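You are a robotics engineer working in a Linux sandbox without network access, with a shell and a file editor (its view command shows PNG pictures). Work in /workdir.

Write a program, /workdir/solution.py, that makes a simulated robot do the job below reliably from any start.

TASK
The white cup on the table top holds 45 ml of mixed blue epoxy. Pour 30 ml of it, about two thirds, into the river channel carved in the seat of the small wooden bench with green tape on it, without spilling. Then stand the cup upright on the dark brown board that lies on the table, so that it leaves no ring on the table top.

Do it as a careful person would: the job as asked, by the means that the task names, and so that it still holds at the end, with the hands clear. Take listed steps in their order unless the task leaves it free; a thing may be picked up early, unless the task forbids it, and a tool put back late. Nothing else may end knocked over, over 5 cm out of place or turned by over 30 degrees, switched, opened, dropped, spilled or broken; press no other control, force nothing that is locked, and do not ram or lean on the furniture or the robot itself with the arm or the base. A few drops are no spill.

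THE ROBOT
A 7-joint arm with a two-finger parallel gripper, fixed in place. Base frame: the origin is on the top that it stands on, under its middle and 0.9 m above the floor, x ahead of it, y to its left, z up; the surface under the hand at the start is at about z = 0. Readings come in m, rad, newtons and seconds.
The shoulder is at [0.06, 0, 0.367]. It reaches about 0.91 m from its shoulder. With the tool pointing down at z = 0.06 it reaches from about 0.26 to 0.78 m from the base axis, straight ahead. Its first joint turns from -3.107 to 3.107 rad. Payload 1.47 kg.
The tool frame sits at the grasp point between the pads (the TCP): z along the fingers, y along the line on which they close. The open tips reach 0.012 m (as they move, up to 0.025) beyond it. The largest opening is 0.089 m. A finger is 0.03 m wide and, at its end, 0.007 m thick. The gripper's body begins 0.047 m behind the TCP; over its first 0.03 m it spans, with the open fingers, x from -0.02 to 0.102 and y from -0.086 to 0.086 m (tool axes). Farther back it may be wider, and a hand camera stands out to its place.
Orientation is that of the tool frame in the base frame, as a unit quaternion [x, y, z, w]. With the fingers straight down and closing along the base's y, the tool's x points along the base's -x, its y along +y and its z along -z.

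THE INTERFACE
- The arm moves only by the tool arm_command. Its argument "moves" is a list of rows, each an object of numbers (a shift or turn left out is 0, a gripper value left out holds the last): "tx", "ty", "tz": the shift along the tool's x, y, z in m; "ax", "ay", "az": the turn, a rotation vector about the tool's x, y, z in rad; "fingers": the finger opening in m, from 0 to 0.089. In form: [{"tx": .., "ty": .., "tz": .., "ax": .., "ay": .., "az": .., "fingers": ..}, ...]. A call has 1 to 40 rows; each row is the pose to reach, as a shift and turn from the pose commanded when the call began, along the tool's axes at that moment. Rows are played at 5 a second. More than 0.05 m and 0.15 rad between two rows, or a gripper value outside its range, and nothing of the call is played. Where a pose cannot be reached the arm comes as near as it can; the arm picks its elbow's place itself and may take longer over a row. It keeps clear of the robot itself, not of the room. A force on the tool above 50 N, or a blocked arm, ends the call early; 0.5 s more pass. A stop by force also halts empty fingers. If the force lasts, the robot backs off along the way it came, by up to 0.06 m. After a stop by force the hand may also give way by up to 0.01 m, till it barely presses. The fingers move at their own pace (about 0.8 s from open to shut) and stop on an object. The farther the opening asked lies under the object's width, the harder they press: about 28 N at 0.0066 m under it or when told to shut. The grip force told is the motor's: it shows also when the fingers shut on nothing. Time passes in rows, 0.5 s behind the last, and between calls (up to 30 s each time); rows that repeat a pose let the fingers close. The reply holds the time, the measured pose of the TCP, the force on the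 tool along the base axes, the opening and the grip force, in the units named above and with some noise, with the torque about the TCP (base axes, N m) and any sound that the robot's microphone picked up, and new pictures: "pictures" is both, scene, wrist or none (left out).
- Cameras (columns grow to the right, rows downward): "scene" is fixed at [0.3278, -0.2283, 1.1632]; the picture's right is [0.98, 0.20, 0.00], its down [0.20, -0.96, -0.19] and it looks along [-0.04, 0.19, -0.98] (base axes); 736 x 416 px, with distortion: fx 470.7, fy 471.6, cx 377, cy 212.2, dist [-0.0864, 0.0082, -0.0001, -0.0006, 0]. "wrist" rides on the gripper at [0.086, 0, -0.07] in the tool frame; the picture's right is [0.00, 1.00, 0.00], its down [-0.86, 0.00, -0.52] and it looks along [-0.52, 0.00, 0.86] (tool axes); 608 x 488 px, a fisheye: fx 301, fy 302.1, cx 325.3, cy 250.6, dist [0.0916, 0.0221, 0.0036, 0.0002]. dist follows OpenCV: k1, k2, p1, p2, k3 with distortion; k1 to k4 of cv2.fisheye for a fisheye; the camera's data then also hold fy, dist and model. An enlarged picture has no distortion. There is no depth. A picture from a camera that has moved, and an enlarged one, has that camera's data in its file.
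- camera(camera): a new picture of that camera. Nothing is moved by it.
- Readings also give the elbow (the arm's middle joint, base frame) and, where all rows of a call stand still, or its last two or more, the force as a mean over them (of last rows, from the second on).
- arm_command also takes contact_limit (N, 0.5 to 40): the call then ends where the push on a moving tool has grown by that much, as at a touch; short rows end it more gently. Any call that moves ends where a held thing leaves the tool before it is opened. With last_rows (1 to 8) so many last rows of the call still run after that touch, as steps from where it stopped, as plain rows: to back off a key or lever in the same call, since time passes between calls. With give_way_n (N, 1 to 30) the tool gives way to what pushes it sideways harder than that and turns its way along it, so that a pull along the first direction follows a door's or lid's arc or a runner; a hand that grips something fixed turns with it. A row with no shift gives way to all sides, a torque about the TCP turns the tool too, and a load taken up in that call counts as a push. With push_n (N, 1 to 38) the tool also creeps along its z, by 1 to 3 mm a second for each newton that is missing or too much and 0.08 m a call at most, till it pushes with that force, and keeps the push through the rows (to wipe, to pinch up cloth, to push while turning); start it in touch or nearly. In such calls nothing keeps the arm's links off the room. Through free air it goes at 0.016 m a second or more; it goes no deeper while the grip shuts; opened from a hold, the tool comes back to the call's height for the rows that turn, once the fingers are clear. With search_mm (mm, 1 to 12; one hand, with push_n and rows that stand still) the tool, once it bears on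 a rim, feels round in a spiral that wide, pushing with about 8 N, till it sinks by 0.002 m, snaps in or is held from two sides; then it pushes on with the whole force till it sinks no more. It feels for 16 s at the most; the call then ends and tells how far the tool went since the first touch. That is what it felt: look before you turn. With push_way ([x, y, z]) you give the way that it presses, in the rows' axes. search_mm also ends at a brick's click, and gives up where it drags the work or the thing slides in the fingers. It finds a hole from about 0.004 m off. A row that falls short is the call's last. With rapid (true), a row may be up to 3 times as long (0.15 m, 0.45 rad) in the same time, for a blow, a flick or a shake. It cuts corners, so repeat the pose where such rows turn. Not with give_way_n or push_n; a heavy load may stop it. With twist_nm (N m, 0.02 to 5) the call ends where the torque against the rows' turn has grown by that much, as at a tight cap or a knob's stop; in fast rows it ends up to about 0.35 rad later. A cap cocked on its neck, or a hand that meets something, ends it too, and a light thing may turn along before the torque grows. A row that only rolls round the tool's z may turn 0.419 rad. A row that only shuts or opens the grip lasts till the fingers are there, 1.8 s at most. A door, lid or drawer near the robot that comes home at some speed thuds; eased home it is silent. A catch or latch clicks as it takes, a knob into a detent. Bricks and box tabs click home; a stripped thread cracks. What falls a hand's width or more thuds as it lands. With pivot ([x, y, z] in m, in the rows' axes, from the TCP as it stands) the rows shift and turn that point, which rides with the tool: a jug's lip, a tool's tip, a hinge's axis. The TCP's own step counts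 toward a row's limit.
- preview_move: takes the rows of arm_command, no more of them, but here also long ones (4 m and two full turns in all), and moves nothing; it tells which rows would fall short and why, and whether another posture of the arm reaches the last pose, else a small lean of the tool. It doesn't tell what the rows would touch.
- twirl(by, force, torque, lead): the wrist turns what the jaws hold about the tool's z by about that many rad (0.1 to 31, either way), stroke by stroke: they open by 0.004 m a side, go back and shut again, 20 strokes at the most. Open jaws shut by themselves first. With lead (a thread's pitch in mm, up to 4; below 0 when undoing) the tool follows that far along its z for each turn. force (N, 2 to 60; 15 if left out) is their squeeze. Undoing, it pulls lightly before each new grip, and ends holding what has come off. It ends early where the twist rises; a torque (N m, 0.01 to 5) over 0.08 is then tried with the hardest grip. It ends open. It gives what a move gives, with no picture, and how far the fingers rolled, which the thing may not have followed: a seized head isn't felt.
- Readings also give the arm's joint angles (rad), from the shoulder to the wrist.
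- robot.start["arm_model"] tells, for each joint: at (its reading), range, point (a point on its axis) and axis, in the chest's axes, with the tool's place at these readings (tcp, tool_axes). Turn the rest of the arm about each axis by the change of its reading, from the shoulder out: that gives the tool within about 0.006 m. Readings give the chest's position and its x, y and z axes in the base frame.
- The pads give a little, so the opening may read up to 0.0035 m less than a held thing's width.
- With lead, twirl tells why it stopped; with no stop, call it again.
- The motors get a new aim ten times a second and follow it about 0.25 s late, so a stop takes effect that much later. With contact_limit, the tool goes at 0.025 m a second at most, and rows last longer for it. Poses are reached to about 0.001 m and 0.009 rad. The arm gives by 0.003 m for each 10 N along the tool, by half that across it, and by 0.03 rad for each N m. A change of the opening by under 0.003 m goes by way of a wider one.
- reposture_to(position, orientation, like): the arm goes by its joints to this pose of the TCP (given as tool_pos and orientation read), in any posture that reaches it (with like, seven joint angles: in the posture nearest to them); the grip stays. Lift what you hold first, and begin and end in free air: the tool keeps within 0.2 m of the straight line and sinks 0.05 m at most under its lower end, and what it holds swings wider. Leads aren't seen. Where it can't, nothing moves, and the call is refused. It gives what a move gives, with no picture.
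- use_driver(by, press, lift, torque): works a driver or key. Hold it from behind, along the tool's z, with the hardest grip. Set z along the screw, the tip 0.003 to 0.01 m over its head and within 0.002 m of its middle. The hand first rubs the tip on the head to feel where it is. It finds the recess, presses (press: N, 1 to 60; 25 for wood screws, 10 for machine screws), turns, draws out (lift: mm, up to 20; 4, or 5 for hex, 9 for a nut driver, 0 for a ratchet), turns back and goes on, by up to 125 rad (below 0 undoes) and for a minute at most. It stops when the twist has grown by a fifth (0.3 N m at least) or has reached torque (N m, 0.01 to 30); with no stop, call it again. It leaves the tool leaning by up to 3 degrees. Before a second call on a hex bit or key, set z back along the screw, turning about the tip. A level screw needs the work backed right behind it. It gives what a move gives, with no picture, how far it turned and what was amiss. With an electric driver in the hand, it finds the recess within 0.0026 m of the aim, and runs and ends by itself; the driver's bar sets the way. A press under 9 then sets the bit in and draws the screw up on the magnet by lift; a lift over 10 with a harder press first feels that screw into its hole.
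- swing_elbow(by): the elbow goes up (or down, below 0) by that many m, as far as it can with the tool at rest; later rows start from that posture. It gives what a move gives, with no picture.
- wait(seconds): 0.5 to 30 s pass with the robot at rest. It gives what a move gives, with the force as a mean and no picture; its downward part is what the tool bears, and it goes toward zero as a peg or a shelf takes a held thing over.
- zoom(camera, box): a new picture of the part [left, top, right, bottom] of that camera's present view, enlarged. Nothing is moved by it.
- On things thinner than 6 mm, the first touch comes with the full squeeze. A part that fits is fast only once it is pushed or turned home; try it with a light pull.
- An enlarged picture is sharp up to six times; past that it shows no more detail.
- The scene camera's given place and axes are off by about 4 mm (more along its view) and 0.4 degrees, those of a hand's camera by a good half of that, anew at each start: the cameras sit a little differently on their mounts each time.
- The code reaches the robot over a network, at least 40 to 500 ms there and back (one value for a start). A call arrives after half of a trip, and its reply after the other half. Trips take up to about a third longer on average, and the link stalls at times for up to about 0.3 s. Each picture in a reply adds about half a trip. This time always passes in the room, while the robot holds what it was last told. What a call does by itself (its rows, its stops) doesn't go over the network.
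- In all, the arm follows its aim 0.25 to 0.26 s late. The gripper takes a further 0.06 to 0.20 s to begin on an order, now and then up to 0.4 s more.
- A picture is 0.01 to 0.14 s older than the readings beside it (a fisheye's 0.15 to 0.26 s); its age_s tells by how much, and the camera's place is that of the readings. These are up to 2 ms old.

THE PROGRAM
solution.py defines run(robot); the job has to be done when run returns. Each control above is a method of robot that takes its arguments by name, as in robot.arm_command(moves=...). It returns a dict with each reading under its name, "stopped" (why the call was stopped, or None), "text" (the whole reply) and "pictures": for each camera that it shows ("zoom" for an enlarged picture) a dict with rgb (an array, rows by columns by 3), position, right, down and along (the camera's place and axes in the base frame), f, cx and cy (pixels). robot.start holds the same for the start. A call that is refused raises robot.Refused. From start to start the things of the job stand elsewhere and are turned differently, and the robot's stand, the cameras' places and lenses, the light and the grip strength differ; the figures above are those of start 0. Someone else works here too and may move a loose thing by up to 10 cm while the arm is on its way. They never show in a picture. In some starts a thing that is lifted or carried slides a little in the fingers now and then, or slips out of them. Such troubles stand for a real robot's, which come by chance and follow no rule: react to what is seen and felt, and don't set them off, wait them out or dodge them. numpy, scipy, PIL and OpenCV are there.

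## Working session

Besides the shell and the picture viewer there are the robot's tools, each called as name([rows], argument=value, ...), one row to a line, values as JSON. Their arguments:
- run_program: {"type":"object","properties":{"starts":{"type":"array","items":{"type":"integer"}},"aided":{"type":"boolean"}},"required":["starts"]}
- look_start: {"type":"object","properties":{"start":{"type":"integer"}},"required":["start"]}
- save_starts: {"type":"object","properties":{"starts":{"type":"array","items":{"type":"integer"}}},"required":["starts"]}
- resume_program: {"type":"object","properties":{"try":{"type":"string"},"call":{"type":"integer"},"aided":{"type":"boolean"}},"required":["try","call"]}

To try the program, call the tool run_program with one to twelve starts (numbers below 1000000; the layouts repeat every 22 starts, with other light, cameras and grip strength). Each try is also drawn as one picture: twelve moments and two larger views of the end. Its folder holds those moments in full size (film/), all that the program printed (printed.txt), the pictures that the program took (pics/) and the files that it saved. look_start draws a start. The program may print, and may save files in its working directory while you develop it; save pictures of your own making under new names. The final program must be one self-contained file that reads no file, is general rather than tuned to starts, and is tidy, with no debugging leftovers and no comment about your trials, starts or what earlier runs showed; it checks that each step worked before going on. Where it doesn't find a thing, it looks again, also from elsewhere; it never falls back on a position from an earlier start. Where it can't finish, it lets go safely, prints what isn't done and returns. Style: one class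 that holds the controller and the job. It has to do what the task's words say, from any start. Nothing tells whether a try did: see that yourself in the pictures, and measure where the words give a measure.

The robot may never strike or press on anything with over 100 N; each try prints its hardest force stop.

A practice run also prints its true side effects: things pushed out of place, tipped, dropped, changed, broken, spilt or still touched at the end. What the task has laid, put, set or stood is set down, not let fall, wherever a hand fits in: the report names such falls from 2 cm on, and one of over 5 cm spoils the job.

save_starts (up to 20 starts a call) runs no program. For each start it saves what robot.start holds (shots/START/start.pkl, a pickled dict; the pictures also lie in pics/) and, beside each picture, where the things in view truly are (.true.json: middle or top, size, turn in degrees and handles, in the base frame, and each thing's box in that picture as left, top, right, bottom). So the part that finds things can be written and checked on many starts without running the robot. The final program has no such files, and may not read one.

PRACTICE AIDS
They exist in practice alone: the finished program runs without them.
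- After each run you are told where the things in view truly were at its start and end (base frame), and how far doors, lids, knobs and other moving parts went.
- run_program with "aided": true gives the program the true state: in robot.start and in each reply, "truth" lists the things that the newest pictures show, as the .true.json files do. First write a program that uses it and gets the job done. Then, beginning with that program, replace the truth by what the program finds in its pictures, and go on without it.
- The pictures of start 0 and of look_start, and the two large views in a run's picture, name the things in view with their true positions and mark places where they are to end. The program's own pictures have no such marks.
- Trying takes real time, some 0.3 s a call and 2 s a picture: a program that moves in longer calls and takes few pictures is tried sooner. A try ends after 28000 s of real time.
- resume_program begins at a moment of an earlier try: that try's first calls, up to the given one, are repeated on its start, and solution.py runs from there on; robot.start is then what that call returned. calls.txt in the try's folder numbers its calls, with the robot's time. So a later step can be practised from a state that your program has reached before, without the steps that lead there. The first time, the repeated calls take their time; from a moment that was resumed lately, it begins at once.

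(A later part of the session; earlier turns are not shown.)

```bash
cd /workdir; ls; wc -l src/*; cmp solution.py /tmp/plain_050.py && echo same; cat /tmp/t67.txt
```

```text
build.sh
dev
out
pics
runs
shots
solution.py
src
start0
   93 src/a_head.py
  274 src/b_geom.py
  270 src/c_fine.py
  221 src/c_vision.py
  286 src/d_class.py
  187 src/e_plan.py
  287 src/f_job.py
 1618 total
same
0 L0 | scene bench 4 board inf cup 0.99 5 | wrist bench 3 board 2 cup 1.00 2 <<<<
1 L1 | scene bench 3 board 0 cup 1.00 2 | wrist bench inf board 1 cup 1.00 2
2 L2 | scene bench 8 board 8 cup 0.65 12 | wrist bench inf board 1 cup 1.00 3 <<<<
3 L3 | scene bench 2 board 2 cup 1.00 4 | wrist bench 1 board 3 cup 0.99 4
4 L4 | scene bench 7 board 7 cup 1.00 6 | wrist bench 4 board 2 cup 0.95 2
5 L5 | scene bench 9 board 8 cup 0.98 11 | wrist bench inf board 3 cup 0.99 3
6 L6 | scene bench 2 board 3 cup 0.91 12 | wrist bench 2 board 4 cup 1.00 2
7 L7 | scene bench 9 board 8 cup 1.00 9 | wrist bench inf board 4 cup 0.98 1
8 L8 | scene bench 3 board 4 cup 0.45 inf | wrist bench inf board 2 cup 0.95 4 <<<<
9 L9 | scene bench 10 board 14 cup 0.98 14 | wrist bench inf board 4 cup 0.45 inf
10 L10 | scene bench 1 board 1 cup 0.96 4 | wrist bench inf board 4 cup 0.45 inf
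11 L11 | scene bench 6 board 8 cup 0.97 8 | wrist bench 2 board 2 cup 0.45 inf
12 L12 | scene bench 5 board 1 cup 1.00 2 | wrist bench inf board 3 cup 0.99 1
13 L13 | scene bench 5 board 4 cup 1.00 4 | wrist bench 5 board 4 cup 0.45 inf
14 L14 | scene bench 1 board 2 cup 0.52 19 | wrist bench 1 board inf cup 0.45 inf <<<<
15 L15 | scene bench 6 board 1 cup 0.99 3 | wrist bench inf board inf cup 0.45 inf
16 L16 | scene bench inf board 3 cup 1.00 4 | wrist bench 2 board 7 cup 0.45 inf <<<<
17 L17 | scene bench 4 board 5 cup 1.00 7 | wrist bench inf board 1 cup 0.45 inf
18 L18 | scene bench 10 board 13 cup 0.98 13 | wrist bench inf board 7 cup 0.45 inf
19 L19 | scene bench 8 board 8 cup 0.93 6 | wrist bench inf board 1 cup 0.99 1
20 L20 | scene bench 2 board 2 cup 1.00 2 | wrist bench 8 board 5 cup 0.45 inf
21 L21 | scene bench 1 board 2 cup 1.00 3 | wrist bench inf board inf cup 0.45 inf
22 L0 | scene bench 8 board 8 cup 1.00 7 | wrist bench inf board inf cup 0.99 1
23 L1 | scene bench 9 board 6 cup 1.00 8 | wrist bench 1 board 2 cup 1.00 2
24 L2 | scene bench 5 board 6 cup 0.97 10 | wrist bench inf board 2 cup 0.45 inf
25 L3 | scene bench 3 board 3 cup 1.00 2 | wrist bench 2 board 2 cup 0.91 2
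26 L4 | scene bench 3 board 5 cup 1.00 6 | wrist bench 2 board inf cup 0.45 inf
27 L5 | scene bench 6 board 9 cup 0.59 10 | wrist bench 4 board inf cup 0.45 inf <<<<
28 L6 | scene bench 8 board 12 cup 1.00 10 | wrist bench 3 board 12 cup 0.45 inf
29 L7 | scene bench 6 board 10 cup 0.70 9 | wrist bench inf board 2 cup 0.45 inf <<<<
30 L8 | scene bench 2 board 2 cup 0.45 inf | wrist bench 2 board 2 cup 0.97 3 <<<<
31 L9 | scene bench 4 board 6 cup 0.99 4 | wrist bench 5 board 3 cup 0.89 2
32 L10 | scene bench 3 board 3 cup 0.92 5 | wrist bench 1 board 2 cup 0.99 3
33 L11 | scene bench 6 board 8 cup 1.00 8 | wrist bench inf board 5 cup 0.45 inf
34 L12 | scene bench 4 board 3 cup 1.00 6 | wrist bench inf board 3 cup 0.45 inf
35 L13 | scene bench 11 board 13 cup 0.99 14 | wrist bench 1 board 3 cup 0.45 inf
36 L14 | scene bench 5 board 3 cup 1.00 3 | wrist bench 4 board 2 cup 0.98 2
37 L15 | scene bench 14 board 19 cup 0.98 18 | wrist bench 2 board 2 cup 0.93 5
38 L16 | scene bench 5 board 6 cup 0.99 4 | wrist bench 2 board 4 cup 0.45 inf
39 L17 | scene bench 4 board 3 cup 0.45 inf | wrist bench 1 board 4 cup 0.97 2 <<<<
139 L7 | scene bench 1 board 3 cup 0.48 845 | wrist bench inf board 4 cup 0.45 inf <<<<
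1000 L10 | scene bench 3 board 5 cup 1.00 7 | wrist bench 0 board 4 cup 0.98 2
1001 L11 | scene bench 5 board 3 cup 0.97 6 | wrist bench 2 board 2 cup 0.45 inf
1002 L12 | scene bench 7 board 8 cup 0.99 5 | wrist bench 8 board 5 cup 1.00 2
1003 L13 | scene bench 10 board 8 cup 1.00 6 | wrist bench 2 board 2 cup 0.68 4
1004 L14 | scene bench 5 board 6 cup 1.00 7 | wrist bench 2 board 1 cup 0.70 5
1005 L15 | scene bench 5 board 7 cup 0.99 8 | wrist bench inf board inf cup 0.45 inf
1006 L16 | scene bench 10 board inf cup 0.64 7 | wrist bench 4 board inf cup 1.00 6 <<<<
1007 L17 | scene bench 14 board 15 cup 0.45 inf | wrist bench 1 board inf cup 1.00 3 <<<<
1008 L18 | scene bench 7 board 7 cup 0.52 23 | wrist bench inf board 3 cup 0.45 inf <<<<
1009 L19 | scene bench 4 board 4 cup 0.45 inf | wrist bench inf board 3 cup 1.00 3 <<<<
1010 L20 | scene bench 8 board 7 cup 0.66 11 | wrist bench inf board 2 cup 0.45 inf <<<<
1011 L21 | scene bench 14 board 10 cup 1.00 13 | wrist bench inf board 2 cup 0.45 inf
1012 L0 | scene bench 6 board 4 cup 1.00 6 | wrist bench 7 board 6 cup 0.45 inf
1013 L1 | scene bench inf board 5 cup 0.53 12 | wrist bench 1 board 3 cup 0.65 21 <<<<
1014 L2 | scene bench 3 board 1 cup 0.45 inf | wrist bench inf board 3 cup 0.99 4 <<<<
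1015 L3 | scene bench 13 board 14 cup 0.45 inf | wrist bench 1 board 4 cup 1.00 2 <<<<
1016 L4 | scene bench 6 board 6 cup 1.00 5 | wrist bench inf board inf cup 0.45 inf
1017 L5 | scene bench 2 board 1 cup 0.45 inf | wrist bench inf board 2 cup 0.45 inf <<<<
1018 L6 | scene bench 11 board 10 cup 1.00 7 | wrist bench 3 board 9 cup 0.45 inf
```

```bash
cd /workdir; cat src/a_head.py src/b_geom.py src/c_vision.py
```

```text
"""Pour 30 ml of epoxy into the bench's river channel, then stand the cup on the dark board."""

from contextlib import suppress

import cv2
import numpy as np
from scipy import fft, ndimage
from scipy.optimize import least_squares
from scipy.spatial.transform import Rotation, Slerp

# Lengths are in m, angles in rad and volumes in ml. A place on the table is (x, y, yaw).
UP = np.array([0.0, 0.0, 1.0])
DEG = np.pi / 180

# The cup. Its frame has the origin under the middle of its foot and z along its axis.
CUP_HEIGHT, RIM_RADIUS, FOOT_RADIUS = 0.094, 0.0436, 0.028
RIDGE_DEPTH, RIDGE_RADIUS = 0.0332, 0.0363
FULL_ML, POUR_ML = 45.0, 30.0
# Height and radius of the epoxy's surface in the full cup, and how they change with each ml.
POOL_FULL, POOL_PER_ML = np.array([0.0209, 0.02969]), np.array([0.000417, 0.000063])
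# Rings on the lip: how far inside and below its outer edge they lie, and how much a change of
# lightness and a change of hue across each speak for the lip being there.
RIM_TOP, RIM_WALL = (0.0007, 0.0003), (0.0044, 0.0032)
RIM_RINGS = ((0, 0), (0.00154, 0.0015), (0.00225, 0.00235), (0.00296, 0.0032), RIM_WALL)
RIM_WEIGHTS = ((0.6, 0.25), (0.4, -0.15), (-0.3, -0.35), (0.45, 0), (-0.2, -0.1))

# The bench and the board. Their frames have the origin in the middle and x along the length.
SEAT_HALF, SEAT_HEIGHT = np.array([0.148, 0.072]), 0.2
CHANNEL = np.array([(-0.126, -0.071), (-0.104, -0.041), (-0.076, -0.019), (-0.041, -0.003),
                    (-0.002, 0.007), (0.029, -0.004), (0.054, -0.028), (0.074, -0.051),
                    (0.089, -0.071)])
CHANNEL_HALF = 0.018
BOARD_HALF, BOARD_HEIGHT = np.array([0.177, 0.0365]), 0.019

# The grip: the fingers lie nearly level, and the tapered cup hangs between the pads' upper edges.
# It is soft and would crack, so it is only lightly squeezed. The grip is never changed in the air,
# as a small change of the opening goes by way of a wider one.
GRIP_HEIGHT = 0.071
GRIP_IN_TOOL = np.array([0.015, 0.0, 0.005])
PITCHES = np.array([16, 25, 35]) * DEG
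OPEN, SHUT = 0.089, 0.076
# Empty fingers read a grip force (N) under this.
NO_FORCE = 0.35
# By what share the cup narrows between the pads, at these grip forces.
GRIP_FORCES, OVALS = (2.5, 8), (0.025, 0.062)
STANDOFF = 0.05
CARRY_HEIGHT = 0.255
CLEAR_HEIGHT = 0.355

# The pour: the tilt at which so many ml stay in the cup after a dwell of so many seconds.
LEFT_ML = (6, 11, 15, 20, 26, 33, 45)
TILTS = np.array([83.6, 81.4, 79.9, 78.2, 75.9, 73.1, 68]) * DEG
DWELL = 8
# The cup is tipped over one finger, so that its weight does not twist it between the pads.
POUR_SIDE = 90 * DEG
AIM_TILT, DRIP_TILT, LAST_TILT = 45 * DEG, 55 * DEG, 83 * DEG
# The first pour aims a little short, as more can be added but none taken back.
SHORT_ML, TOLERANCE_ML = 0.4, 2.5

# The robot as rows of balls: (joint, from, to, radius), from the shoulder with all joints at zero.
LINKS = (
    (0, (0, 0, -0.22), (0, 0, 0), 0.06),
    (1, (0, 0.085, 0), (0, 0.085, 0.12), 0.05),
    (2, (0, 0, 0.13), (0.0525, 0, 0.293), 0.055),
    (2, (0.0525, -0.07, 0.293), (0.0525, -0.07, 0.293), 0.055),
    (3, (-0.025, -0.07, 0.37), (-0.025, -0.07, 0.37), 0.05),
    (3, (-0.025, 0, 0.37), (-0.025, 0, 0.48), 0.05),
    (4, (-0.025, -0.04, 0.53), (-0.025, -0.065, 0.58), 0.036),
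    (5, (-0.025, -0.055, 0.6355), (-0.025, 0.012, 0.6355), 0.048),
    (5, (-0.063, 0, 0.63), (-0.063, 0, 0.63), 0.05),
    (5, (-0.101, 0, 0.625), (-0.101, 0, 0.72), 0.049),
)
# The outline of an open finger as the hand's camera sees it, in the tool frame.
FINGER_EDGE = np.array([(0.0144, 0.053, -0.019), (0.0144, 0.0521, 0.011), (0.0144, 0.0452, 0.0118),
                        (-0.0146, 0.0444, 0.0113), (-0.0146, 0.0444, -0.019)])
# The hand as balls in the tool frame: (x, y, z, radius).
HAND = np.array([(0, 0, -0.08, 0.04), (0, 0, -0.12, 0.044), (0.086, 0, -0.075, 0.027),
                 (0.06, 0, -0.11, 0.025)]
                + [(0, side * y, z, r) for side in (-1, 1) for y, z, r in
                   ((0.046, 0.002, 0.017), (0.054, -0.025, 0.02), (0.066, -0.052, 0.022),
                    (0.05, -0.08, 0.022))])
CUP_BALLS = np.array([(0, 0, 0.034, 0.034), (0, 0, 0.066, 0.04)]
                     + [(r * np.cos(a), r * np.sin(a), z, 0.002)
                        for r, z in ((FOOT_RADIUS, 0.002), (RIM_RADIUS, CUP_HEIGHT))
                        for a in np.arange(8) * np.pi / 4])
CUP_OUTLINE = np.vstack([CUP_BALLS, (0, 0, CUP_HEIGHT, 0.037)])
# The robot's own stand: a plate (middle, half sizes, top) and a mast with a box on top.
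PLATE = ((-0.012, 0.04, 0.0), (0.14, 0.172), 0.1)
MAST = (-0.107, 0.169)
STRAIGHT_ELBOW, WRIST_LENGTH, WRIST_REACH = 0.4, 0.247, 0.72

# The space over the table in which other things may lie, as a grid of cells.
ROOM_CORNER, ROOM_CELL, ROOM_SHAPE = np.array([-0.4, -1.0, 0.005]), 0.0125, (124, 161, 20)


# ---------------------------------------------------------------- geometry

def wrap(angle):
    return (angle + np.pi) % (2 * np.pi) - np.pi


def heading(angle):
    """Level unit vectors at these angles from x."""
    angle = np.asarray(angle, float)
    return np.stack([np.cos(angle), np.sin(angle), np.zeros_like(angle)], -1)


def unit(vectors):
    return vectors / np.linalg.norm(vectors, axis=-1, keepdims=True)


def turn(vectors):
    """Rotation matrices of an array of rotation vectors."""
    vectors = np.asarray(vectors, float)
    return Rotation.from_rotvec(vectors.reshape(-1, 3)).as_matrix().reshape(*vectors.shape, 3)


def about_z(angle):
    return turn(np.asarray(angle, float)[..., None] * UP)


def rotate(matrices, vectors):
    return (matrices @ np.asarray(vectors)[..., None])[..., 0]


def on_thing(place, local, height):
    """Base frame points of points (x, y) in the frame of a thing at this place."""
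    c, s = np.cos(place[2]), np.sin(place[2])
    x, y = np.asarray(local)[..., 0], np.asarray(local)[..., 1]
    return np.stack([place[0] + c * x - s * y, place[1] + s * x + c * y, height + 0 * x], -1)


def in_thing(place, points):
    """The x and y of base frame points in the frame of a thing at this place."""
    c, s = np.cos(place[2]), np.sin(place[2])
    dx, dy = points[..., 0] - place[0], points[..., 1] - place[1]
    return c * dx + s * dy, c * dy - s * dx


def spacing(place, other):
    """How far apart two places are, seen from above; infinite if the first is unknown."""
    return np.inf if place is None else np.hypot(*(place - other)[:2])


def box_distance(points, place, half, top):
    """Signed distance from a box that stands on the table."""
    x, y = in_thing(place, points)
    out = np.stack([abs(x) - half[0], abs(y) - half[1], points[..., 2] - top])
    return np.sqrt((np.maximum(out, 0) ** 2).sum(0)) + np.minimum(out.max(0), 0)


def post_distance(points, middle, radius, bottom, top):
    """Signed distance from an upright cylinder."""
    side = np.hypot(points[..., 0] - middle[0], points[..., 1] - middle[1]) - radius
    end = np.maximum(points[..., 2] - top, bottom - points[..., 2])
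    return np.hypot(np.maximum(side, 0), np.maximum(end, 0)) + np.minimum(np.maximum(side, end), 0)


def steps(reach, step):
    return np.arange(-round(reach / step), round(reach / step) + 1) * step


def grid(half, step):
    """Points (x, y) that cover a rectangle about the origin, as rows by columns by 2."""
    return np.stack(np.meshgrid(steps(half[0], step), steps(half[1], step)), -1)


def ring(radius, height, count=48):
    return radius * heading(np.arange(count) * 2 * np.pi / count) + height * UP


def outline(half):
    """Points (x, y) round a rectangle about the origin, and the outward normal at each."""
    points, normals = [], []
    for normal in np.array([(1, 0), (0, 1), (-1, 0), (0, -1)]):
        along = abs(normal[::-1])
        points.append(normal * half + steps(half @ along - 0.006, 0.006)[:, None] * along)
        normals.append(normal + 0 * points[-1])
    return np.vstack(points), np.vstack(normals)


def pool_of(volume):
    """Height and radius of the epoxy's surface in the upright cup."""
    return POOL_FULL + POOL_PER_ML * (volume - FULL_ML)


def tilt_for(volume):
    """The tilt that leaves this much in the cup."""
    return np.interp(volume, LEFT_ML, TILTS)


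def left_at(tilt):
    """How much stays in the cup at this tilt."""
    return np.interp(-tilt, -TILTS, LEFT_ML)


def along_channel(share):
    """Point and direction of the channel's middle line, at a share of its length."""
    run = np.r_[0, np.cumsum(np.linalg.norm(np.diff(CHANNEL, axis=0), axis=1))]

    def point(s):
        return np.stack([np.interp(s, run / run[-1], column) for column in CHANNEL.T], -1)

    way = point(share + 0.04) - point(share - 0.04)
    return point(share), np.arctan2(way[..., 1], way[..., 0])


def along_board(board, point):
    """The spot for a cup, on the middle line of the board's top, that is nearest to a point."""
    return on_thing(board, (np.clip(in_thing(board, point)[0], -0.14, 0.14), 0), BOARD_HEIGHT)


def channel_distance(local):
    """Distance of points of the seat from the channel's middle line."""
    offsets, runs = local[..., None, :] - CHANNEL[:-1], np.diff(CHANNEL, axis=0)
    share = np.clip((offsets * runs).sum(-1) / (runs ** 2).sum(-1), 0, 1)
    return np.linalg.norm(offsets - share[..., None] * runs, axis=-1).min(-1)


def shortfall(value, enough):
    """0 where a margin is enough, rising to 1 where it is nil."""
    return np.maximum(1 - value / enough, 0) ** 2


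# ---------------------------------------------------------------- the arm's kinematics

def link_frames(arm, joints):
    """For rows of joint angles: each link's rotation and shift, and the joints' axes and points."""
    rotation = np.broadcast_to(np.eye(3), (len(joints), 3, 3))
    shift = np.zeros((len(joints), 3))
    frames, axes, points = [], [], []
    for axis, point, angle in zip(arm["axes"], arm["points"], joints.T):
        axes.append(rotation @ axis)
        points.append(rotation @ point + shift)
        cross = np.cross(np.eye(3), axis)
        angle = angle[:, None, None]
        rotation = rotation @ (np.eye(3) + np.sin(angle) * cross
                               + (1 - np.cos(angle)) * (cross @ cross))
        shift = points[-1] - rotation @ point
        frames.append((rotation, shift))
    return frames, np.stack(axes, 1), np.stack(points, 1)


def read_arm(start):
    """The arm's axes, tool and balls with all joints at zero, in the base frame."""
    model = start["arm_model"]
    axes = np.array(model["axis"])
    chest = np.array(start["chest position"])
    arm = {"axes": axes / np.linalg.norm(axes, axis=1, keepdims=True),
           "points": np.array(model["point"]) + chest}
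    frames, axes, points = link_frames(arm, -np.array([model["at"]]))
    rotation, shift = frames[-1][0][0], frames[-1][1][0]
    tool = Rotation.from_matrix(np.array(model["tool_axes"]).T).as_matrix()
    balls = np.array([(joint, *(points[0, 0] + middle), radius) for joint, a, b, radius in LINKS
                      for middle in np.linspace(a, b, 1 + int(np.ceil(
                          np.linalg.norm(np.subtract(a, b)) / 0.055)))])
    return {"axes": axes[0], "points": points[0], "limits": np.array(model["range"]),
            "tcp": rotation @ (model["tcp"] + chest) + shift, "tool": rotation @ tool,
            "owner": balls[:, 0].astype(int), "balls": balls[:, 1:]}


def step_toward(arm, joints, position, orientation, damping=1e-5):
    """The least joint motion toward tool poses, as the arm makes it, and the error before it."""
    frames, axes, points = link_frames(arm, joints)
    rotation, shift = frames[-1]
    tcp = rotation @ arm["tcp"] + shift
    off = orientation @ (rotation @ arm["tool"]).transpose(0, 2, 1)
    twist = np.stack([off[:, 2, 1] - off[:, 1, 2], off[:, 0, 2] - off[:, 2, 0],
                      off[:, 1, 0] - off[:, 0, 1]], 1) / 2
    angle = np.arctan2(np.linalg.norm(twist, axis=1), (np.trace(off, axis1=1, axis2=2) - 1) / 2)
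    twist *= (angle / np.maximum(np.sin(angle), 1e-9))[:, None]
    error = np.concatenate([position - tcp, twist], 1)
    effect = np.concatenate([np.cross(axes, tcp[:, None] - points), axes], 2)
    normal = effect.transpose(0, 2, 1) @ effect + damping * np.eye(6)
    motion = (effect @ np.linalg.solve(normal, error[..., None]))[..., 0]
    return np.clip(motion, -0.4, 0.4), np.linalg.norm(error[:, :3], axis=1) + 0.15 * angle


def body_balls(arm, joints, hand):
    """Middles of the links' balls, then of the hand's, for rows of joint angles; and the radii."""
    frames = link_frames(arm, joints)[0]
    in_zero = np.vstack([arm["balls"][:, :3], arm["tcp"] + hand[:, :3] @ arm["tool"].T])
    owner = np.r_[arm["owner"], np.full(len(hand), 6)]
    middles = [in_zero[owner == joint] @ rotation.transpose(0, 2, 1) + shift[:, None]
               for joint, (rotation, shift) in enumerate(frames)]
    return np.concatenate(middles, 1), np.r_[arm["balls"][:, 3], hand[:, 3]]


# ---------------------------------------------------------------- poses of the cup and the tool
# A hold is the tool's (position, orientation) in the cup's frame. A path is (positions,
# orientations), with one row for each candidate and one column for each step.

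def hold_at(pitch):
    """The hold with the fingers pointing this far below level and the camera above the cup."""
    c, s = np.cos(pitch), np.sin(pitch)
    orientation = np.array([[s, 0, c], [0, -1, 0], [c, 0, -s]])
    return GRIP_HEIGHT * UP - orientation @ GRIP_IN_TOOL, orientation


def lean_for(hold):
    """The turn about the cup's foot, as a vector, that keeps the wrist off the table."""
    return np.array([0, max(PITCHES[0] + np.arcsin(hold[1][2, 2]), 0), 0])


def tool_for(hold, foot, attitude):
    return foot + attitude @ hold[0], attitude @ hold[1]


def hand_with_cup(hold, balls=CUP_BALLS):
    return np.vstack([HAND, np.column_stack([(balls[:, :3] - hold[0]) @ hold[1], balls[:, 3]])])


def join(*paths):
    return tuple(np.concatenate(parts, 1) for parts in zip(*paths))


def backward(path):
    return path[0][:, ::-1], path[1][:, ::-1]


def lift_path(hold, foot, facing, heights):
    """The upright cup, at each of these heights over its foot's place."""
    feet = foot[:, None] * (1, 1, 0) + np.asarray(heights)[:, None] * UP
    return tool_for(hold, feet, about_z(facing[:, None] + 0 * feet[..., 0]))


def leave_path(hold, foot, facing):
    """The open hand, from round the standing cup, back along its fingers and then up."""
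    position, orientation = tool_for(hold, foot, about_z(facing))
    back = position[:, None] - orientation[:, None, :, 2] * np.linspace(0, STANDOFF, 3)[:, None]
    rise = np.linspace(0, 1, 6)[1:, None] * (CLEAR_HEIGHT - back[:, -1:, 2:]) * UP
    positions = np.concatenate([back, back[:, -1:] + rise], 1)
    return positions, np.repeat(orientation[:, None], positions.shape[1], 1)


def carry_path(hold, shoulder, foot, facing, to_foot, to_facing, lean=(0, 0, 0)):
    """The cup on an arc round the robot to each of some places, from upright to this lean."""
    share = np.linspace(0, 1, 15)[1:]

    def polar(point):
        x, y = point[..., 0] - shoulder[0], point[..., 1] - shoulder[1]
        return np.hypot(x, y), np.arctan2(y, x)

    def blend(a, b):
        return a + (b - a)[:, None] * share

    (radius, bearing), (to_radius, to_bearing) = polar(foot), polar(to_foot)
    bearings = blend(bearing, to_bearing)
    across = wrap(facing - bearing)
    facings = bearings + blend(across, across + wrap(to_facing - to_bearing - across))
    feet = (shoulder * (1, 1, 0) + blend(radius, to_radius)[..., None] * heading(bearings)
            + blend(foot[2], to_foot[:, 2])[..., None] * UP)
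    return tool_for(hold, feet, about_z(facings) @ turn(share[:, None] * lean))


def tilt_path(hold, target, way, facing, tilts):
    """The cup tipped toward `way` by each tilt, its lip over the target and as low as is safe."""
    tilts = np.asarray(tilts, float)
    attitude = (turn(heading(way + np.pi / 2)[:, None] * tilts[:, None])
                @ about_z(facing)[:, None])
    lip = RIM_RADIUS * heading(way - facing) + CUP_HEIGHT * UP
    balls = np.vstack([np.column_stack([hold[0] + HAND[:, :3] @ hold[1].T, HAND[:, 3]]), CUP_BALLS])
    lowest = (attitude[..., 2, :] @ balls[:, :3].T - balls[:, 3]).min(-1)
    gap = np.interp(tilts, (0, 50 * DEG), (CARRY_HEIGHT - SEAT_HEIGHT, 0.018))
    foot = target[:, None] - rotate(attitude, lip[:, None])
    foot[..., 2] = SEAT_HEIGHT + gap - lowest
    return tool_for(hold, foot, attitude)


# ---------------------------------------------------------------- pictures
# A view is a camera's picture with "log" (its colours' logarithms) and "clear" (1 where the
# robot and what it holds do not block the sight).

def camera_axes(view):
    return np.array([view["right"], view["down"], view["along"]], float)


def focal(view):
    return np.array([view["f"], view.get("fy", view["f"])], float)


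def project(view, points):
    """Pixels of base frame points."""
    seen = (points - view["position"]) @ camera_axes(view).T
    if view.get("model") == "fisheye":
        side = np.hypot(seen[..., 0], seen[..., 1]) + 1e-12
        angle = np.arctan2(side, seen[..., 2])
        bent = angle * np.polyval(np.r_[view["dist"][::-1], 1], angle ** 2)
        flat = seen[..., :2] * (bent / side)[..., None]
    else:
        flat = seen[..., :2] / np.maximum(seen[..., 2:], 1e-3)
        if view.get("dist") is not None:
            k1, k2, _, _, k3 = view["dist"]
            square = np.minimum((flat ** 2).sum(-1, keepdims=True), 2.0)
            flat = flat * np.polyval([k3, k2, k1, 1], square)
    return flat * focal(view) + (view["cx"], view["cy"])


def rays(view, pixels):
    """Unit directions, in the base frame, of pixels."""
    flat = ((pixels - (view["cx"], view["cy"])) / focal(view)).reshape(-1, 1, 2)
    if view.get("model") == "fisheye":
        flat = cv2.fisheye.undistortPoints(flat, np.eye(3), np.array(view["dist"], float))
    elif view.get("dist") is not None:
        flat = cv2.undistortPoints(flat, np.eye(3), np.array(view["dist"], float))
    flat = flat.reshape(pixels.shape)
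    ways = np.concatenate([flat, np.ones_like(flat[..., :1])], -1) @ camera_axes(view)
    return ways / np.linalg.norm(ways, axis=-1, keepdims=True)


def blocked(eye, ways, middles, radii):
    """Which lines of sight from the eye pass through one of the balls."""
    offsets = middles - eye
    distance = np.linalg.norm(offsets, axis=-1)
    outside = distance > radii + 0.012
    cone = np.sqrt(1 - (radii[outside] / distance[outside]) ** 2)
    return (ways @ (offsets[outside] / distance[outside, None]).T > cone).any(-1)


def make_view(picture, middles, radii):
    """A view of a picture, or of another view, in which these balls block the sight."""
    view = dict(picture, position=np.array(picture["position"], float))
    height, width = picture["rgb"].shape[:2]
    pixels = np.stack(np.meshgrid(np.linspace(1.5, width - 2.5, width // 4),
                                  np.linspace(1.5, height - 2.5, height // 4)), -1)
    clear = ~blocked(view["position"], rays(view, pixels), middles, radii + 0.004)
    view["clear"] = cv2.resize(clear.astype(np.float32), (width, height)) * picture.get("clear", 1)
    view["clear"][picture["rgb"].max(-1) < 3] = 0
    view["log"] = np.log(picture["rgb"].astype(np.float32) + 8)
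    return view


def sample(view, image, points):
    """An image of this view, read where the points (rows by columns by 3) show; 0 outside it."""
    pixels = project(view, points).astype(np.float32)
    return cv2.remap(image, pixels[..., 0], pixels[..., 1], cv2.INTER_LINEAR)


def visible(view, points):
    return sample(view, view["clear"], points) > 0.99


def blur(image, sigma):
    return cv2.GaussianBlur(image, (0, 0), sigma)


def ramp(value, low, high):
    return np.clip((value - low) / (high - low), 0, 1)


def score_of(finding):
    """The score that a finding begins with."""
    return finding[0]


def box_round(view, points):
    """The part of the picture that shows these points, or None where they lie outside it."""
    pixels = project(view, points).reshape(-1, 2)
    size = np.array(view["rgb"].shape[1::-1])
    low, high = np.maximum(pixels.min(0), 0), np.minimum(pixels.max(0), size - 1)
    return [int(v) for v in (*low, *high)] if (high - low).min() > 20 else None


def colours(view):
    """Lightness, warmth (red over blue) and yellowness, against the white of the table top."""
    log = blur(view["log"], 0.7)
    light, spread = log.mean(-1), np.ptp(log, axis=-1)
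    plain = (view["clear"] > 0.99) & (spread < 0.22) & (log.max(-1) < np.log(258))
    plain |= not plain.any()
    white = np.median(log[plain & (light >= np.percentile(light[plain], 90) - 0.3)], 0)
    red, green, blue = np.moveaxis(log - white.astype(np.float32), -1, 0)
    return (red + green + blue) / 3, red - blue, green - blue


# ---------------------------------------------------------------- finding things on the table

def search_table(view, height, images, shapes, judge, yaws):
    """The best place for a flat shape at this height, and its score.

    `shapes` gives masks for points in the thing's frame. `judge` scores the images' means
    under them, and gets the share of the first mask that is in sight.
    """
    plane = on_thing((0.5, 0, 0), grid((0.75, 0.95), 0.007), height)
    patch = grid((0.2, 0.2), 0.007)
    size = [fft.next_fast_len(n + len(patch), True) for n in plane.shape[:2]]
    middle = tuple(slice(len(patch) // 2, len(patch) // 2 + n) for n in plane.shape[:2])
    seen = visible(view, plane).astype(np.float32)
    layers = fft.rfft2([sample(view, blur(image.astype(np.float32), 1), plane) * seen
                        for image in images] + [seen], size)
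    best = (-np.inf, None)
    for yaw in yaws:
        masks = np.array(shapes(on_thing((0, 0, -yaw), -patch, 0)[..., :2]), np.float32)
        masks = fft.rfft2(masks / masks.sum((1, 2), keepdims=True), size)

        def spread(layer, mask):
            return fft.irfft2(layers[layer] * masks[mask], size)[middle]

        shares = [spread(-1, mask) for mask in range(len(masks))]
        score = judge(lambda layer, mask: spread(layer, mask) / np.maximum(shares[mask], 0.05),
                      shares[0])
        cell = np.unravel_index(score.argmax(), score.shape)
        best = max(best, (float(score[cell]), np.r_[plane[cell][:2], yaw]), key=score_of)
    return best


def beyond(local, half):
    return (abs(local) - half).max(-1)


def spot_bench(view):
    """The rough place of the bench: a pale wooden seat with the darker channel in it."""
    light, warm, yellow = colours(view)
    wood = ramp(warm, 0.15, 0.26) * ramp(light, -0.95, -0.7) * ramp(yellow, 0.03, 0.1)

    def shapes(local):
        out, off = beyond(local, SEAT_HALF), channel_distance(local)
        inside = out < -0.004
        return (inside, (out > 0.004) & (out < 0.02), inside & (off < CHANNEL_HALF),
                inside & (off > CHANNEL_HALF + 0.003) & (off < CHANNEL_HALF + 0.02))

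    def judge(mean, share):
        channel = np.clip(mean(1, 3) - mean(1, 2), -0.2, 0.2)
        return (mean(0, 0) - 0.5 * mean(0, 1) + 2 * channel) * ramp(share, 0.2, 0.6)

    score, place = search_table(view, SEAT_HEIGHT, (wood, np.clip(light, -0.9, 0.3)), shapes, judge,
                                np.arange(0, 360, 5) * DEG)
    return place if score > 1.1 else None


def spot_board(view):
    """The rough place of the board: a dark brown strip on the white table."""
    light, warm, yellow = colours(view)
    brown = ramp(warm, 0.15, 0.28) * ramp(-light, 0.4, 0.6) * ramp(yellow, -0.04, 0.03)
    table = ramp(light, -0.6, -0.35) * (1 - ramp(warm, 0.15, 0.3))

    def shapes(local):
        out = beyond(local, BOARD_HALF)
        return out < -0.003, (out > 0.006) & (out < 0.025)

    def judge(mean, share):
        return (mean(0, 0) - mean(0, 1)) * ramp(mean(1, 1), 0.1, 0.4) * ramp(share, 0.2, 0.6)

    score, place = search_table(view, BOARD_HEIGHT, (brown, table), shapes, judge,
                                np.arange(0, 180, 3) * DEG)
    return place if score > 0.7 else None


def spot_cup(view, volume, base):
    """A score and the rough place of a cup's foot at this height: blue with white all round it."""
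    light, warm, _ = colours(view)
    level, radius = pool_of(volume)
    blue = (ramp(-warm, 0.25, 0.6) * view["clear"]).astype(np.float32)
    white = (ramp(light, -1.1, -0.7) * (1 - ramp(abs(warm), 0.15, 0.3))).astype(np.float32)
    _, _, stats, middles = cv2.connectedComponentsWithStats((blue > 0.5).astype(np.uint8))
    pool = np.vstack([ring(r * radius, level, 16) for r in (0.3, 0.6, 0.85)])
    wall = np.vstack([ring(radius + 0.008, level), ring(0.037, 0.08), ring(0.042, 0.09)])
    shifts = on_thing((0, 0, 0), grid((0.03, 0.03), 0.002), 0).reshape(-1, 1, 3)
    best = (0.45, None)
    for way in rays(view, middles)[1:][stats[1:, cv2.CC_STAT_AREA] > 25]:
        middle = view["position"] + way * (base + level - view["position"][2]) / min(way[2], -1e-3)
        if np.hypot(*middle[:2]) > 1.1 or middle[0] < -0.2:
            continue
        feet = middle - level * UP + shifts
        to_eye = view["position"] - middle
        at_rim = pool + to_eye * (CUP_HEIGHT - level) / to_eye[2]
        open_pool = pool[np.hypot(at_rim[:, 0], at_rim[:, 1]) < RIM_RADIUS]
        if len(open_pool) < 12:
            continue
        on_pool = wall + to_eye * (level - wall[:, 2:]) / to_eye[2]
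        open_wall = wall[np.hypot(on_pool[:, 0], on_pool[:, 1]) > radius + 0.004]
        whiteness = sample(view, white, feet + open_wall).mean(1)
        score = np.sqrt(sample(view, blue, feet + open_pool).mean(1)) * ramp(whiteness, 0.6, 1)
        best = max(best, (score.max(), feet[score.argmax(), 0]), key=score_of)
    return best


def clutter_heights(view, board):
    """For each pixel, how tall the thing may be that shows there: wood lies low, tools do not."""
    light, warm, yellow = colours(view)
    wooden = (warm > 0.15) & (yellow > 0.3 * warm) & (light > -1)
    tall = ~wooden & ((light < -1) | (np.ptp([warm, yellow, 0 * warm], axis=0) > 0.3))
    heights = np.float32(0.055 * wooden + 0.11 * tall)
    if board is not None:
        edge = on_thing(board, outline(BOARD_HALF + 0.008)[0], BOARD_HEIGHT / 2)
        cv2.fillPoly(heights, [project(view, edge)[np.argsort(np.arctan2(*in_thing(board, edge)))]
                               .clip(-1e4, 1e4).astype(np.int32)], 0)
    speck = max(round(0.009 * view["f"] / view["position"][2]), 1)
    return ndimage.grey_dilation(ndimage.grey_opening(heights, speck), 2 * speck)
```

```bash
cd /workdir; cat src/d_class.py; cat dev/t67.py
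```

```text
# ---------------------------------------------------------------- the controller and the job

class EpoxyJob:
    """Moves the arm, looks, plans and does the job.

    A step that fails raises RuntimeError and is tried again; a thing that can't be found from
    anywhere raises LookupError and ends the job.
    """

    def __init__(self, robot):
        self.robot = robot
        self.arm = read_arm(robot.start)
        self.read(robot.start)
        self.cup = self.bench = self.board = None
        self.lost, self.doubted = {"cup", "bench", "board"}, {}
        self.seen_full, self.seen_free = np.zeros((2, *ROOM_SHAPE), bool)
        self.clutter = np.ones(ROOM_SHAPE)
        self.wrist_fit, self.scene_shift = (0.2, np.zeros(3)), np.zeros(3)
        self.opening, self.hold = OPEN, None
        self.rejected = []
        self.volume = FULL_ML
        self.poured = self.on_board = False

    # ------------------------------------------------------------ moving

    def read(self, reply):
        self.reply = reply
        self.position = np.array(reply["tool_pos"], float)
        self.orientation = Rotation.from_quat(reply["orientation"]).as_matrix()
        self.joints = np.array(reply["joint angles"], float)

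    def play(self, positions, orientations, **options):
        """One call that passes through these poses, a row for each."""
        shifts = (positions - self.position) @ self.orientation
        turns = Rotation.from_matrix(self.orientation.T @ orientations).as_rotvec()
        rows = [dict(zip(("tx", "ty", "tz", "ax", "ay", "az"), map(float, row)))
                for row in np.hstack([shifts, turns])]
        self.read(self.robot.arm_command(moves=rows, **options))
        return self.reply["stopped"]

    def try_move(self, path, stride=0.035, swing=0.1, **options):
        """Follow a path with eased starts and stops. Gives the reason if it ends early."""
        positions = np.vstack([self.position, np.reshape(path[0], (-1, 3))])
        turns = Rotation.from_matrix([self.orientation, *np.reshape(path[1], (-1, 3, 3))])
        lengths = np.maximum(np.linalg.norm(np.diff(positions, axis=0), axis=1) / stride,
                             (turns[:-1].inv() * turns[1:]).magnitude() / swing)
        run = np.r_[0, np.cumsum(lengths + 1e-6)]
        ends = np.linspace(0, run[-1], 1 + int(np.ceil(run[-1] / 36)))
        for begin, end in zip(ends, ends[1:]):
            count = int(np.ceil(end - begin)) + 3
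            pace = np.minimum(np.minimum(np.arange(count), np.arange(count)[::-1]) + 1, 3)
            at = np.minimum(begin + (end - begin) * np.cumsum(pace) / pace.sum(), end)
            stopped = self.play(np.stack([np.interp(at, run, axis) for axis in positions.T], 1),
                                Slerp(run, turns)(at).as_matrix(), **options)
            if stopped:
                return stopped
        if np.linalg.norm(self.position - positions[-1]) > 0.015:
            return "it fell short of its goal"
        return None

    def move(self, path, **options):
        """Follow a path to its end, going on after a stop for a cup that slid but is still held."""
        positions, orientations = np.reshape(path[0], (-1, 3)), np.reshape(path[1], (-1, 3, 3))
        for _ in range(4):
            stopped = self.try_move((positions, orientations), **options)
            self.check_grip()
            if not stopped:
                return
            if "left the tool" not in stopped:
                break
            reached = np.argmin(
                np.linalg.norm(positions - self.position, axis=1)
                + 0.1 * np.linalg.norm(orientations - self.orientation, axis=(1, 2)))
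            positions, orientations = positions[reached:], orientations[reached:]
        raise RuntimeError(f"the arm stopped: {stopped}")

    def pause(self, seconds):
        self.read(self.robot.wait(seconds=seconds))

    def grip(self, opening):
        """Set the fingers, and see that they have come to rest."""
        self.opening = opening
        self.read(self.robot.arm_command(moves=[{"fingers": opening}] * 5))
        for _ in range(5):
            gap = self.reply["finger_gap"]
            self.pause(0.5)
            if abs(self.reply["finger_gap"] - gap) < 0.00015:
                return

    def gripping(self):
        """Whether the fingers press on something. A low reading is checked, as it may be noise."""
        for _ in range(3):
            if self.reply["grip_force"] > NO_FORCE:
                return True
            self.pause(0.5)
        return False

    def check_grip(self):
        """Make sure that the cup is still held: by feel or, if the grip is slack, by sight."""
        if self.hold is None or self.gripping():
            return
        before = self.hold[0]
        with suppress(RuntimeError):
            self.gauge_cup()
            if np.linalg.norm(self.hold[0] - before) < 0.025:
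                return
        self.hold = None
        raise RuntimeError("the cup is not in the fingers")

    def cup_pose(self):
        """Foot and attitude of the cup in the hand."""
        attitude = self.orientation @ self.hold[1].T
        return self.position - attitude @ self.hold[0], attitude

    def carrying(self):
        """Foot and facing of the upright cup in the hand."""
        foot, attitude = self.cup_pose()
        return foot, np.arctan2(-attitude[0, 1], attitude[1, 1])

    def hand(self):
        return HAND if self.hold is None else hand_with_cup(self.hold)

    # ------------------------------------------------------------ looking

    def look(self, camera, box=None):
        """A view from this camera, or an enlarged part of it."""
        if box is None:
            picture = self.robot.camera(camera=camera)["pictures"][camera]
        else:
            picture = self.robot.zoom(camera=camera, box=box)["pictures"]["zoom"]
        hand = HAND if self.hold is None else hand_with_cup(self.hold, CUP_OUTLINE)
        middles, radii = body_balls(self.arm, self.joints[None], hand)
        view = make_view(picture, middles[0], radii)
        if camera == "scene":
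            view["position"] += self.scene_shift
        else:
            if box is None and self.hold is None and self.opening == OPEN:
                fit = camera_error(view, self.position, self.orientation)
                self.wrist_fit = max(self.wrist_fit, fit, key=score_of)
            view["position"] += self.orientation @ self.wrist_fit[1]
        return view

    def look_closer(self, view, points):
        box = box_round(view, points)
        if box is None:
            raise RuntimeError("the cup is out of the hand camera's sight")
        return self.look("wrist", box)

    def support(self, point):
        """The height of what lies under a point: the seat, the board or the table top."""
        for place, half, top in ((self.bench, SEAT_HALF, SEAT_HEIGHT),
                                 (self.board, BOARD_HALF, BOARD_HEIGHT)):
            if place is not None and box_distance(point, place, half, 1) < 0:
                return top
        return 0.0

    def find(self, name, view):
        """The place of the bench, the board or the standing cup in a view, or None."""
        if name == "cup":
            spots = [spot_cup(view, self.volume, base) for base in (0.0, BOARD_HEIGHT, SEAT_HEIGHT)]
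            spots = [(score, foot) for score, foot in spots
                     if foot is not None and abs(foot[2] - self.support(foot)) < 0.001]
            return max(spots, key=score_of, default=(0, None))[1]
        spot, fit = (spot_bench, fit_bench) if name == "bench" else (spot_board, fit_board)
        for guess in (spot(view), getattr(self, name)):
            place = None if guess is None else fit(view, guess, 70)
            if place is not None:
                return place
        return None

    def look_round(self, *names):
        """Bring these things' places and the clutter up to date, as far as they show from here."""
        views = [self.look("scene"), self.look("wrist")]
        for name in sorted(names):
            place, near = (self.find(name, view) for view in views)
            if place is None or name == "cup" and near is not None:
                place = near
            elif name == "board" and spacing(near, place) < 0.03:
                # The hand's camera is the truer one, so the scene camera is drawn toward it.
                shift = 0.6 * (near - place) * (1, 1, 0)
                place, self.scene_shift = place + shift, self.scene_shift + shift
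            if place is not None:
                setattr(self, name, place)
                self.lost.discard(name)
        self.map_clutter(views)

    def map_clutter(self, views):
        """A cell counts as full where it seemed so in some view, and no view saw through it."""
        cells = ROOM_CORNER + ROOM_CELL * np.moveaxis(np.indices(ROOM_SHAPE), 0, -1)
        flat = cells.reshape(ROOM_SHAPE[0], -1, 3)
        for view in views:
            seen = visible(view, flat).reshape(ROOM_SHAPE)
            heights = sample(view, clutter_heights(view, self.board), flat).reshape(ROOM_SHAPE)
            self.seen_full |= seen & (heights > cells[..., 2])
            self.seen_free |= seen & (heights <= cells[..., 2])
        if self.hold is None and self.cup is not None:
            self.seen_free |= post_distance(cells, self.cup, RIM_RADIUS + 0.005, 0, 1) < 0
        full = self.seen_full & ~self.seen_free
        if full.any():
            self.clutter = ndimage.distance_transform_edt(~full) * ROOM_CELL

    def survey(self, *names):
        """Look for these things, and swing the arm round to look again while any is missing."""
        self.look_round(*names)
        shoulder = self.arm["points"][0] * (1, 1, 0)
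        for bearing in (0.8, 0.0, -0.8, -1.5, 1.5):
            missing = self.lost.intersection(names)
            if not missing:
                return
            reach = self.position - shoulder
            turns = about_z(np.linspace(0, bearing - np.arctan2(reach[1], reach[0]), 12))
            path = (shoulder + turns @ reach)[None], (turns @ self.orientation)[None]
            if np.isfinite(self.follow(self.joints, path, self.hand())[1][0]):
                self.move(path)
                self.look_round(*missing)
        if self.lost.intersection(names):
            raise LookupError("found no " + " and no ".join(sorted(self.lost.intersection(names))))

    def centre_cup(self):
        """The standing cup's place, from the edge of its epoxy or else from its rim."""
        view = self.look("wrist")
        foot = self.find("cup", view)
        if foot is not None:
            level, radius = pool_of(self.volume)
            close = self.look_closer(view, foot + ring(radius + 0.015, level))
            sights = trace_pool(close, foot + level * UP, np.eye(3), radius, 0.012, 0.001)
            shift = fit_circle(close["position"], sights, foot + level * UP, radius, 40)
        if foot is None or shift is None:
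            foot = self.cup
            sights = trace_rim(view, foot + CUP_HEIGHT * UP, np.eye(3), 0.012, 0.003)
            shift = fit_circle(view["position"], sights, foot + CUP_HEIGHT * UP, RIM_RADIUS, 60)
        if shift is None:
            raise RuntimeError("the cup does not show where it stood")
        return foot + shift

    def oval(self):
        """By what share the fingers narrow the cup."""
        if self.opening == OPEN:
            return 0
        return np.interp(self.reply["grip_force"], GRIP_FORCES, OVALS)

    def gauge_cup(self):
        """Measure how the cup sits in the hand. Gives the view."""
        for _ in range(2):
            view = self.look("wrist")
            pose = track_cup(view, self.position, *self.cup_pose(), self.oval())
            if pose is not None:
                foot, attitude = pose
                self.hold = (self.position - foot) @ attitude, attitude.T @ self.orientation
                return view
        raise RuntimeError("the cup does not show clearly between the fingers")

    def look_past_cup(self):
        """A view from the hand, which also brings the hold up to date if the cup shows clearly."""
        try:
            return self.gauge_cup()
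        except RuntimeError:
            return self.look("wrist")

    def recheck(self, name, view):
        """The bench's or the board's place anew, from what shows of it round the cup and the hand.

        Where too little shows to measure the place, a few edges must at least confirm it.
        """
        fit, enough = (fit_bench, 36) if name == "bench" else (fit_board, 14)
        known, confirmed = getattr(self, name), False
        for camera, least in (("wrist", enough), ("scene", 1.8 * enough)):
            view = view if camera == "wrist" else self.look(camera)
            if self.hold is None:
                view = make_view(view, self.cup + CUP_OUTLINE[:, :3], CUP_OUTLINE[:, 3])
            place = fit(view, known, least)
            if place is not None:
                setattr(self, name, place)
                return
            confirmed |= spacing(fit(view, known, 14), known) < 0.012
        if not confirmed:
            self.doubt(name)

    def doubt(self, name):
        """A thing that does not show is sought again; found at the same place, it was hidden."""
        before, self.doubted[name] = self.doubted.get(name), getattr(self, name)
        if spacing(before, getattr(self, name)) > 0.02:
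            self.lost.add(name)
            raise RuntimeError(f"the {name} does not show where it was")
# the finders on saved starts
import sys,glob,json,pickle,os; sys.path.insert(0,'.')
import solution as S
from solution import *
from multiprocessing import Pool
cv2.setNumThreads(1)
class Fake:
    Refused=KeyError
    def __init__(s,d): s.start=d
    def camera(s,camera): return s.start
def truth(n):
    T={}
    for m in glob.glob('shots/*'):
        if int(m[6:])%22==n%22:
            for f in glob.glob(m+'/pics/*.true.json'):
                for t in json.load(open(f))['things']: T[t['name']]=t
    return T
def one(n):
    j=EpoxyJob(Fake(pickle.load(open(f'shots/{n}/start.pkl','rb')))); T=truth(n); o=f'{n} L{n%22}'; bad=False
    for cam in ('scene','wrist'):
        v=j.look(cam); o+=f' | {cam}'
        for name,key in (('bench','model bench'),('board','walnut offcut')):
            p=j.find(name,v); e=spacing(p,np.array(T[key]['centre']))*1000
            o+=f' {name} {e:.0f}'; bad|=(30<e<np.inf) or (cam=='scene' and e>30)
            if p is not None and name=='bench' and abs(wrap(p[2]-T[key]['yaw']*DEG))>0.1: bad=True; o+=' YAW'
        s,p=spot_cup(v,45,0); e=spacing(p,np.array(T['mixing cup']['centre']))*1000
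        o+=f' cup {s:.2f} {e:.0f}'; bad|=(40<e<np.inf) or (cam=='scene' and s<0.7)
    return o+(' <<<<' if bad else '')
if __name__=='__main__':
    ns=sorted(n for n in (int(m[6:]) for m in glob.glob('shots/*')) if n>=int(sys.argv[1]) and os.path.exists(f'shots/{n}/start.pkl'))
    with Pool(2) as p:
        for o in p.imap(one,ns): print(o,flush=True)
```

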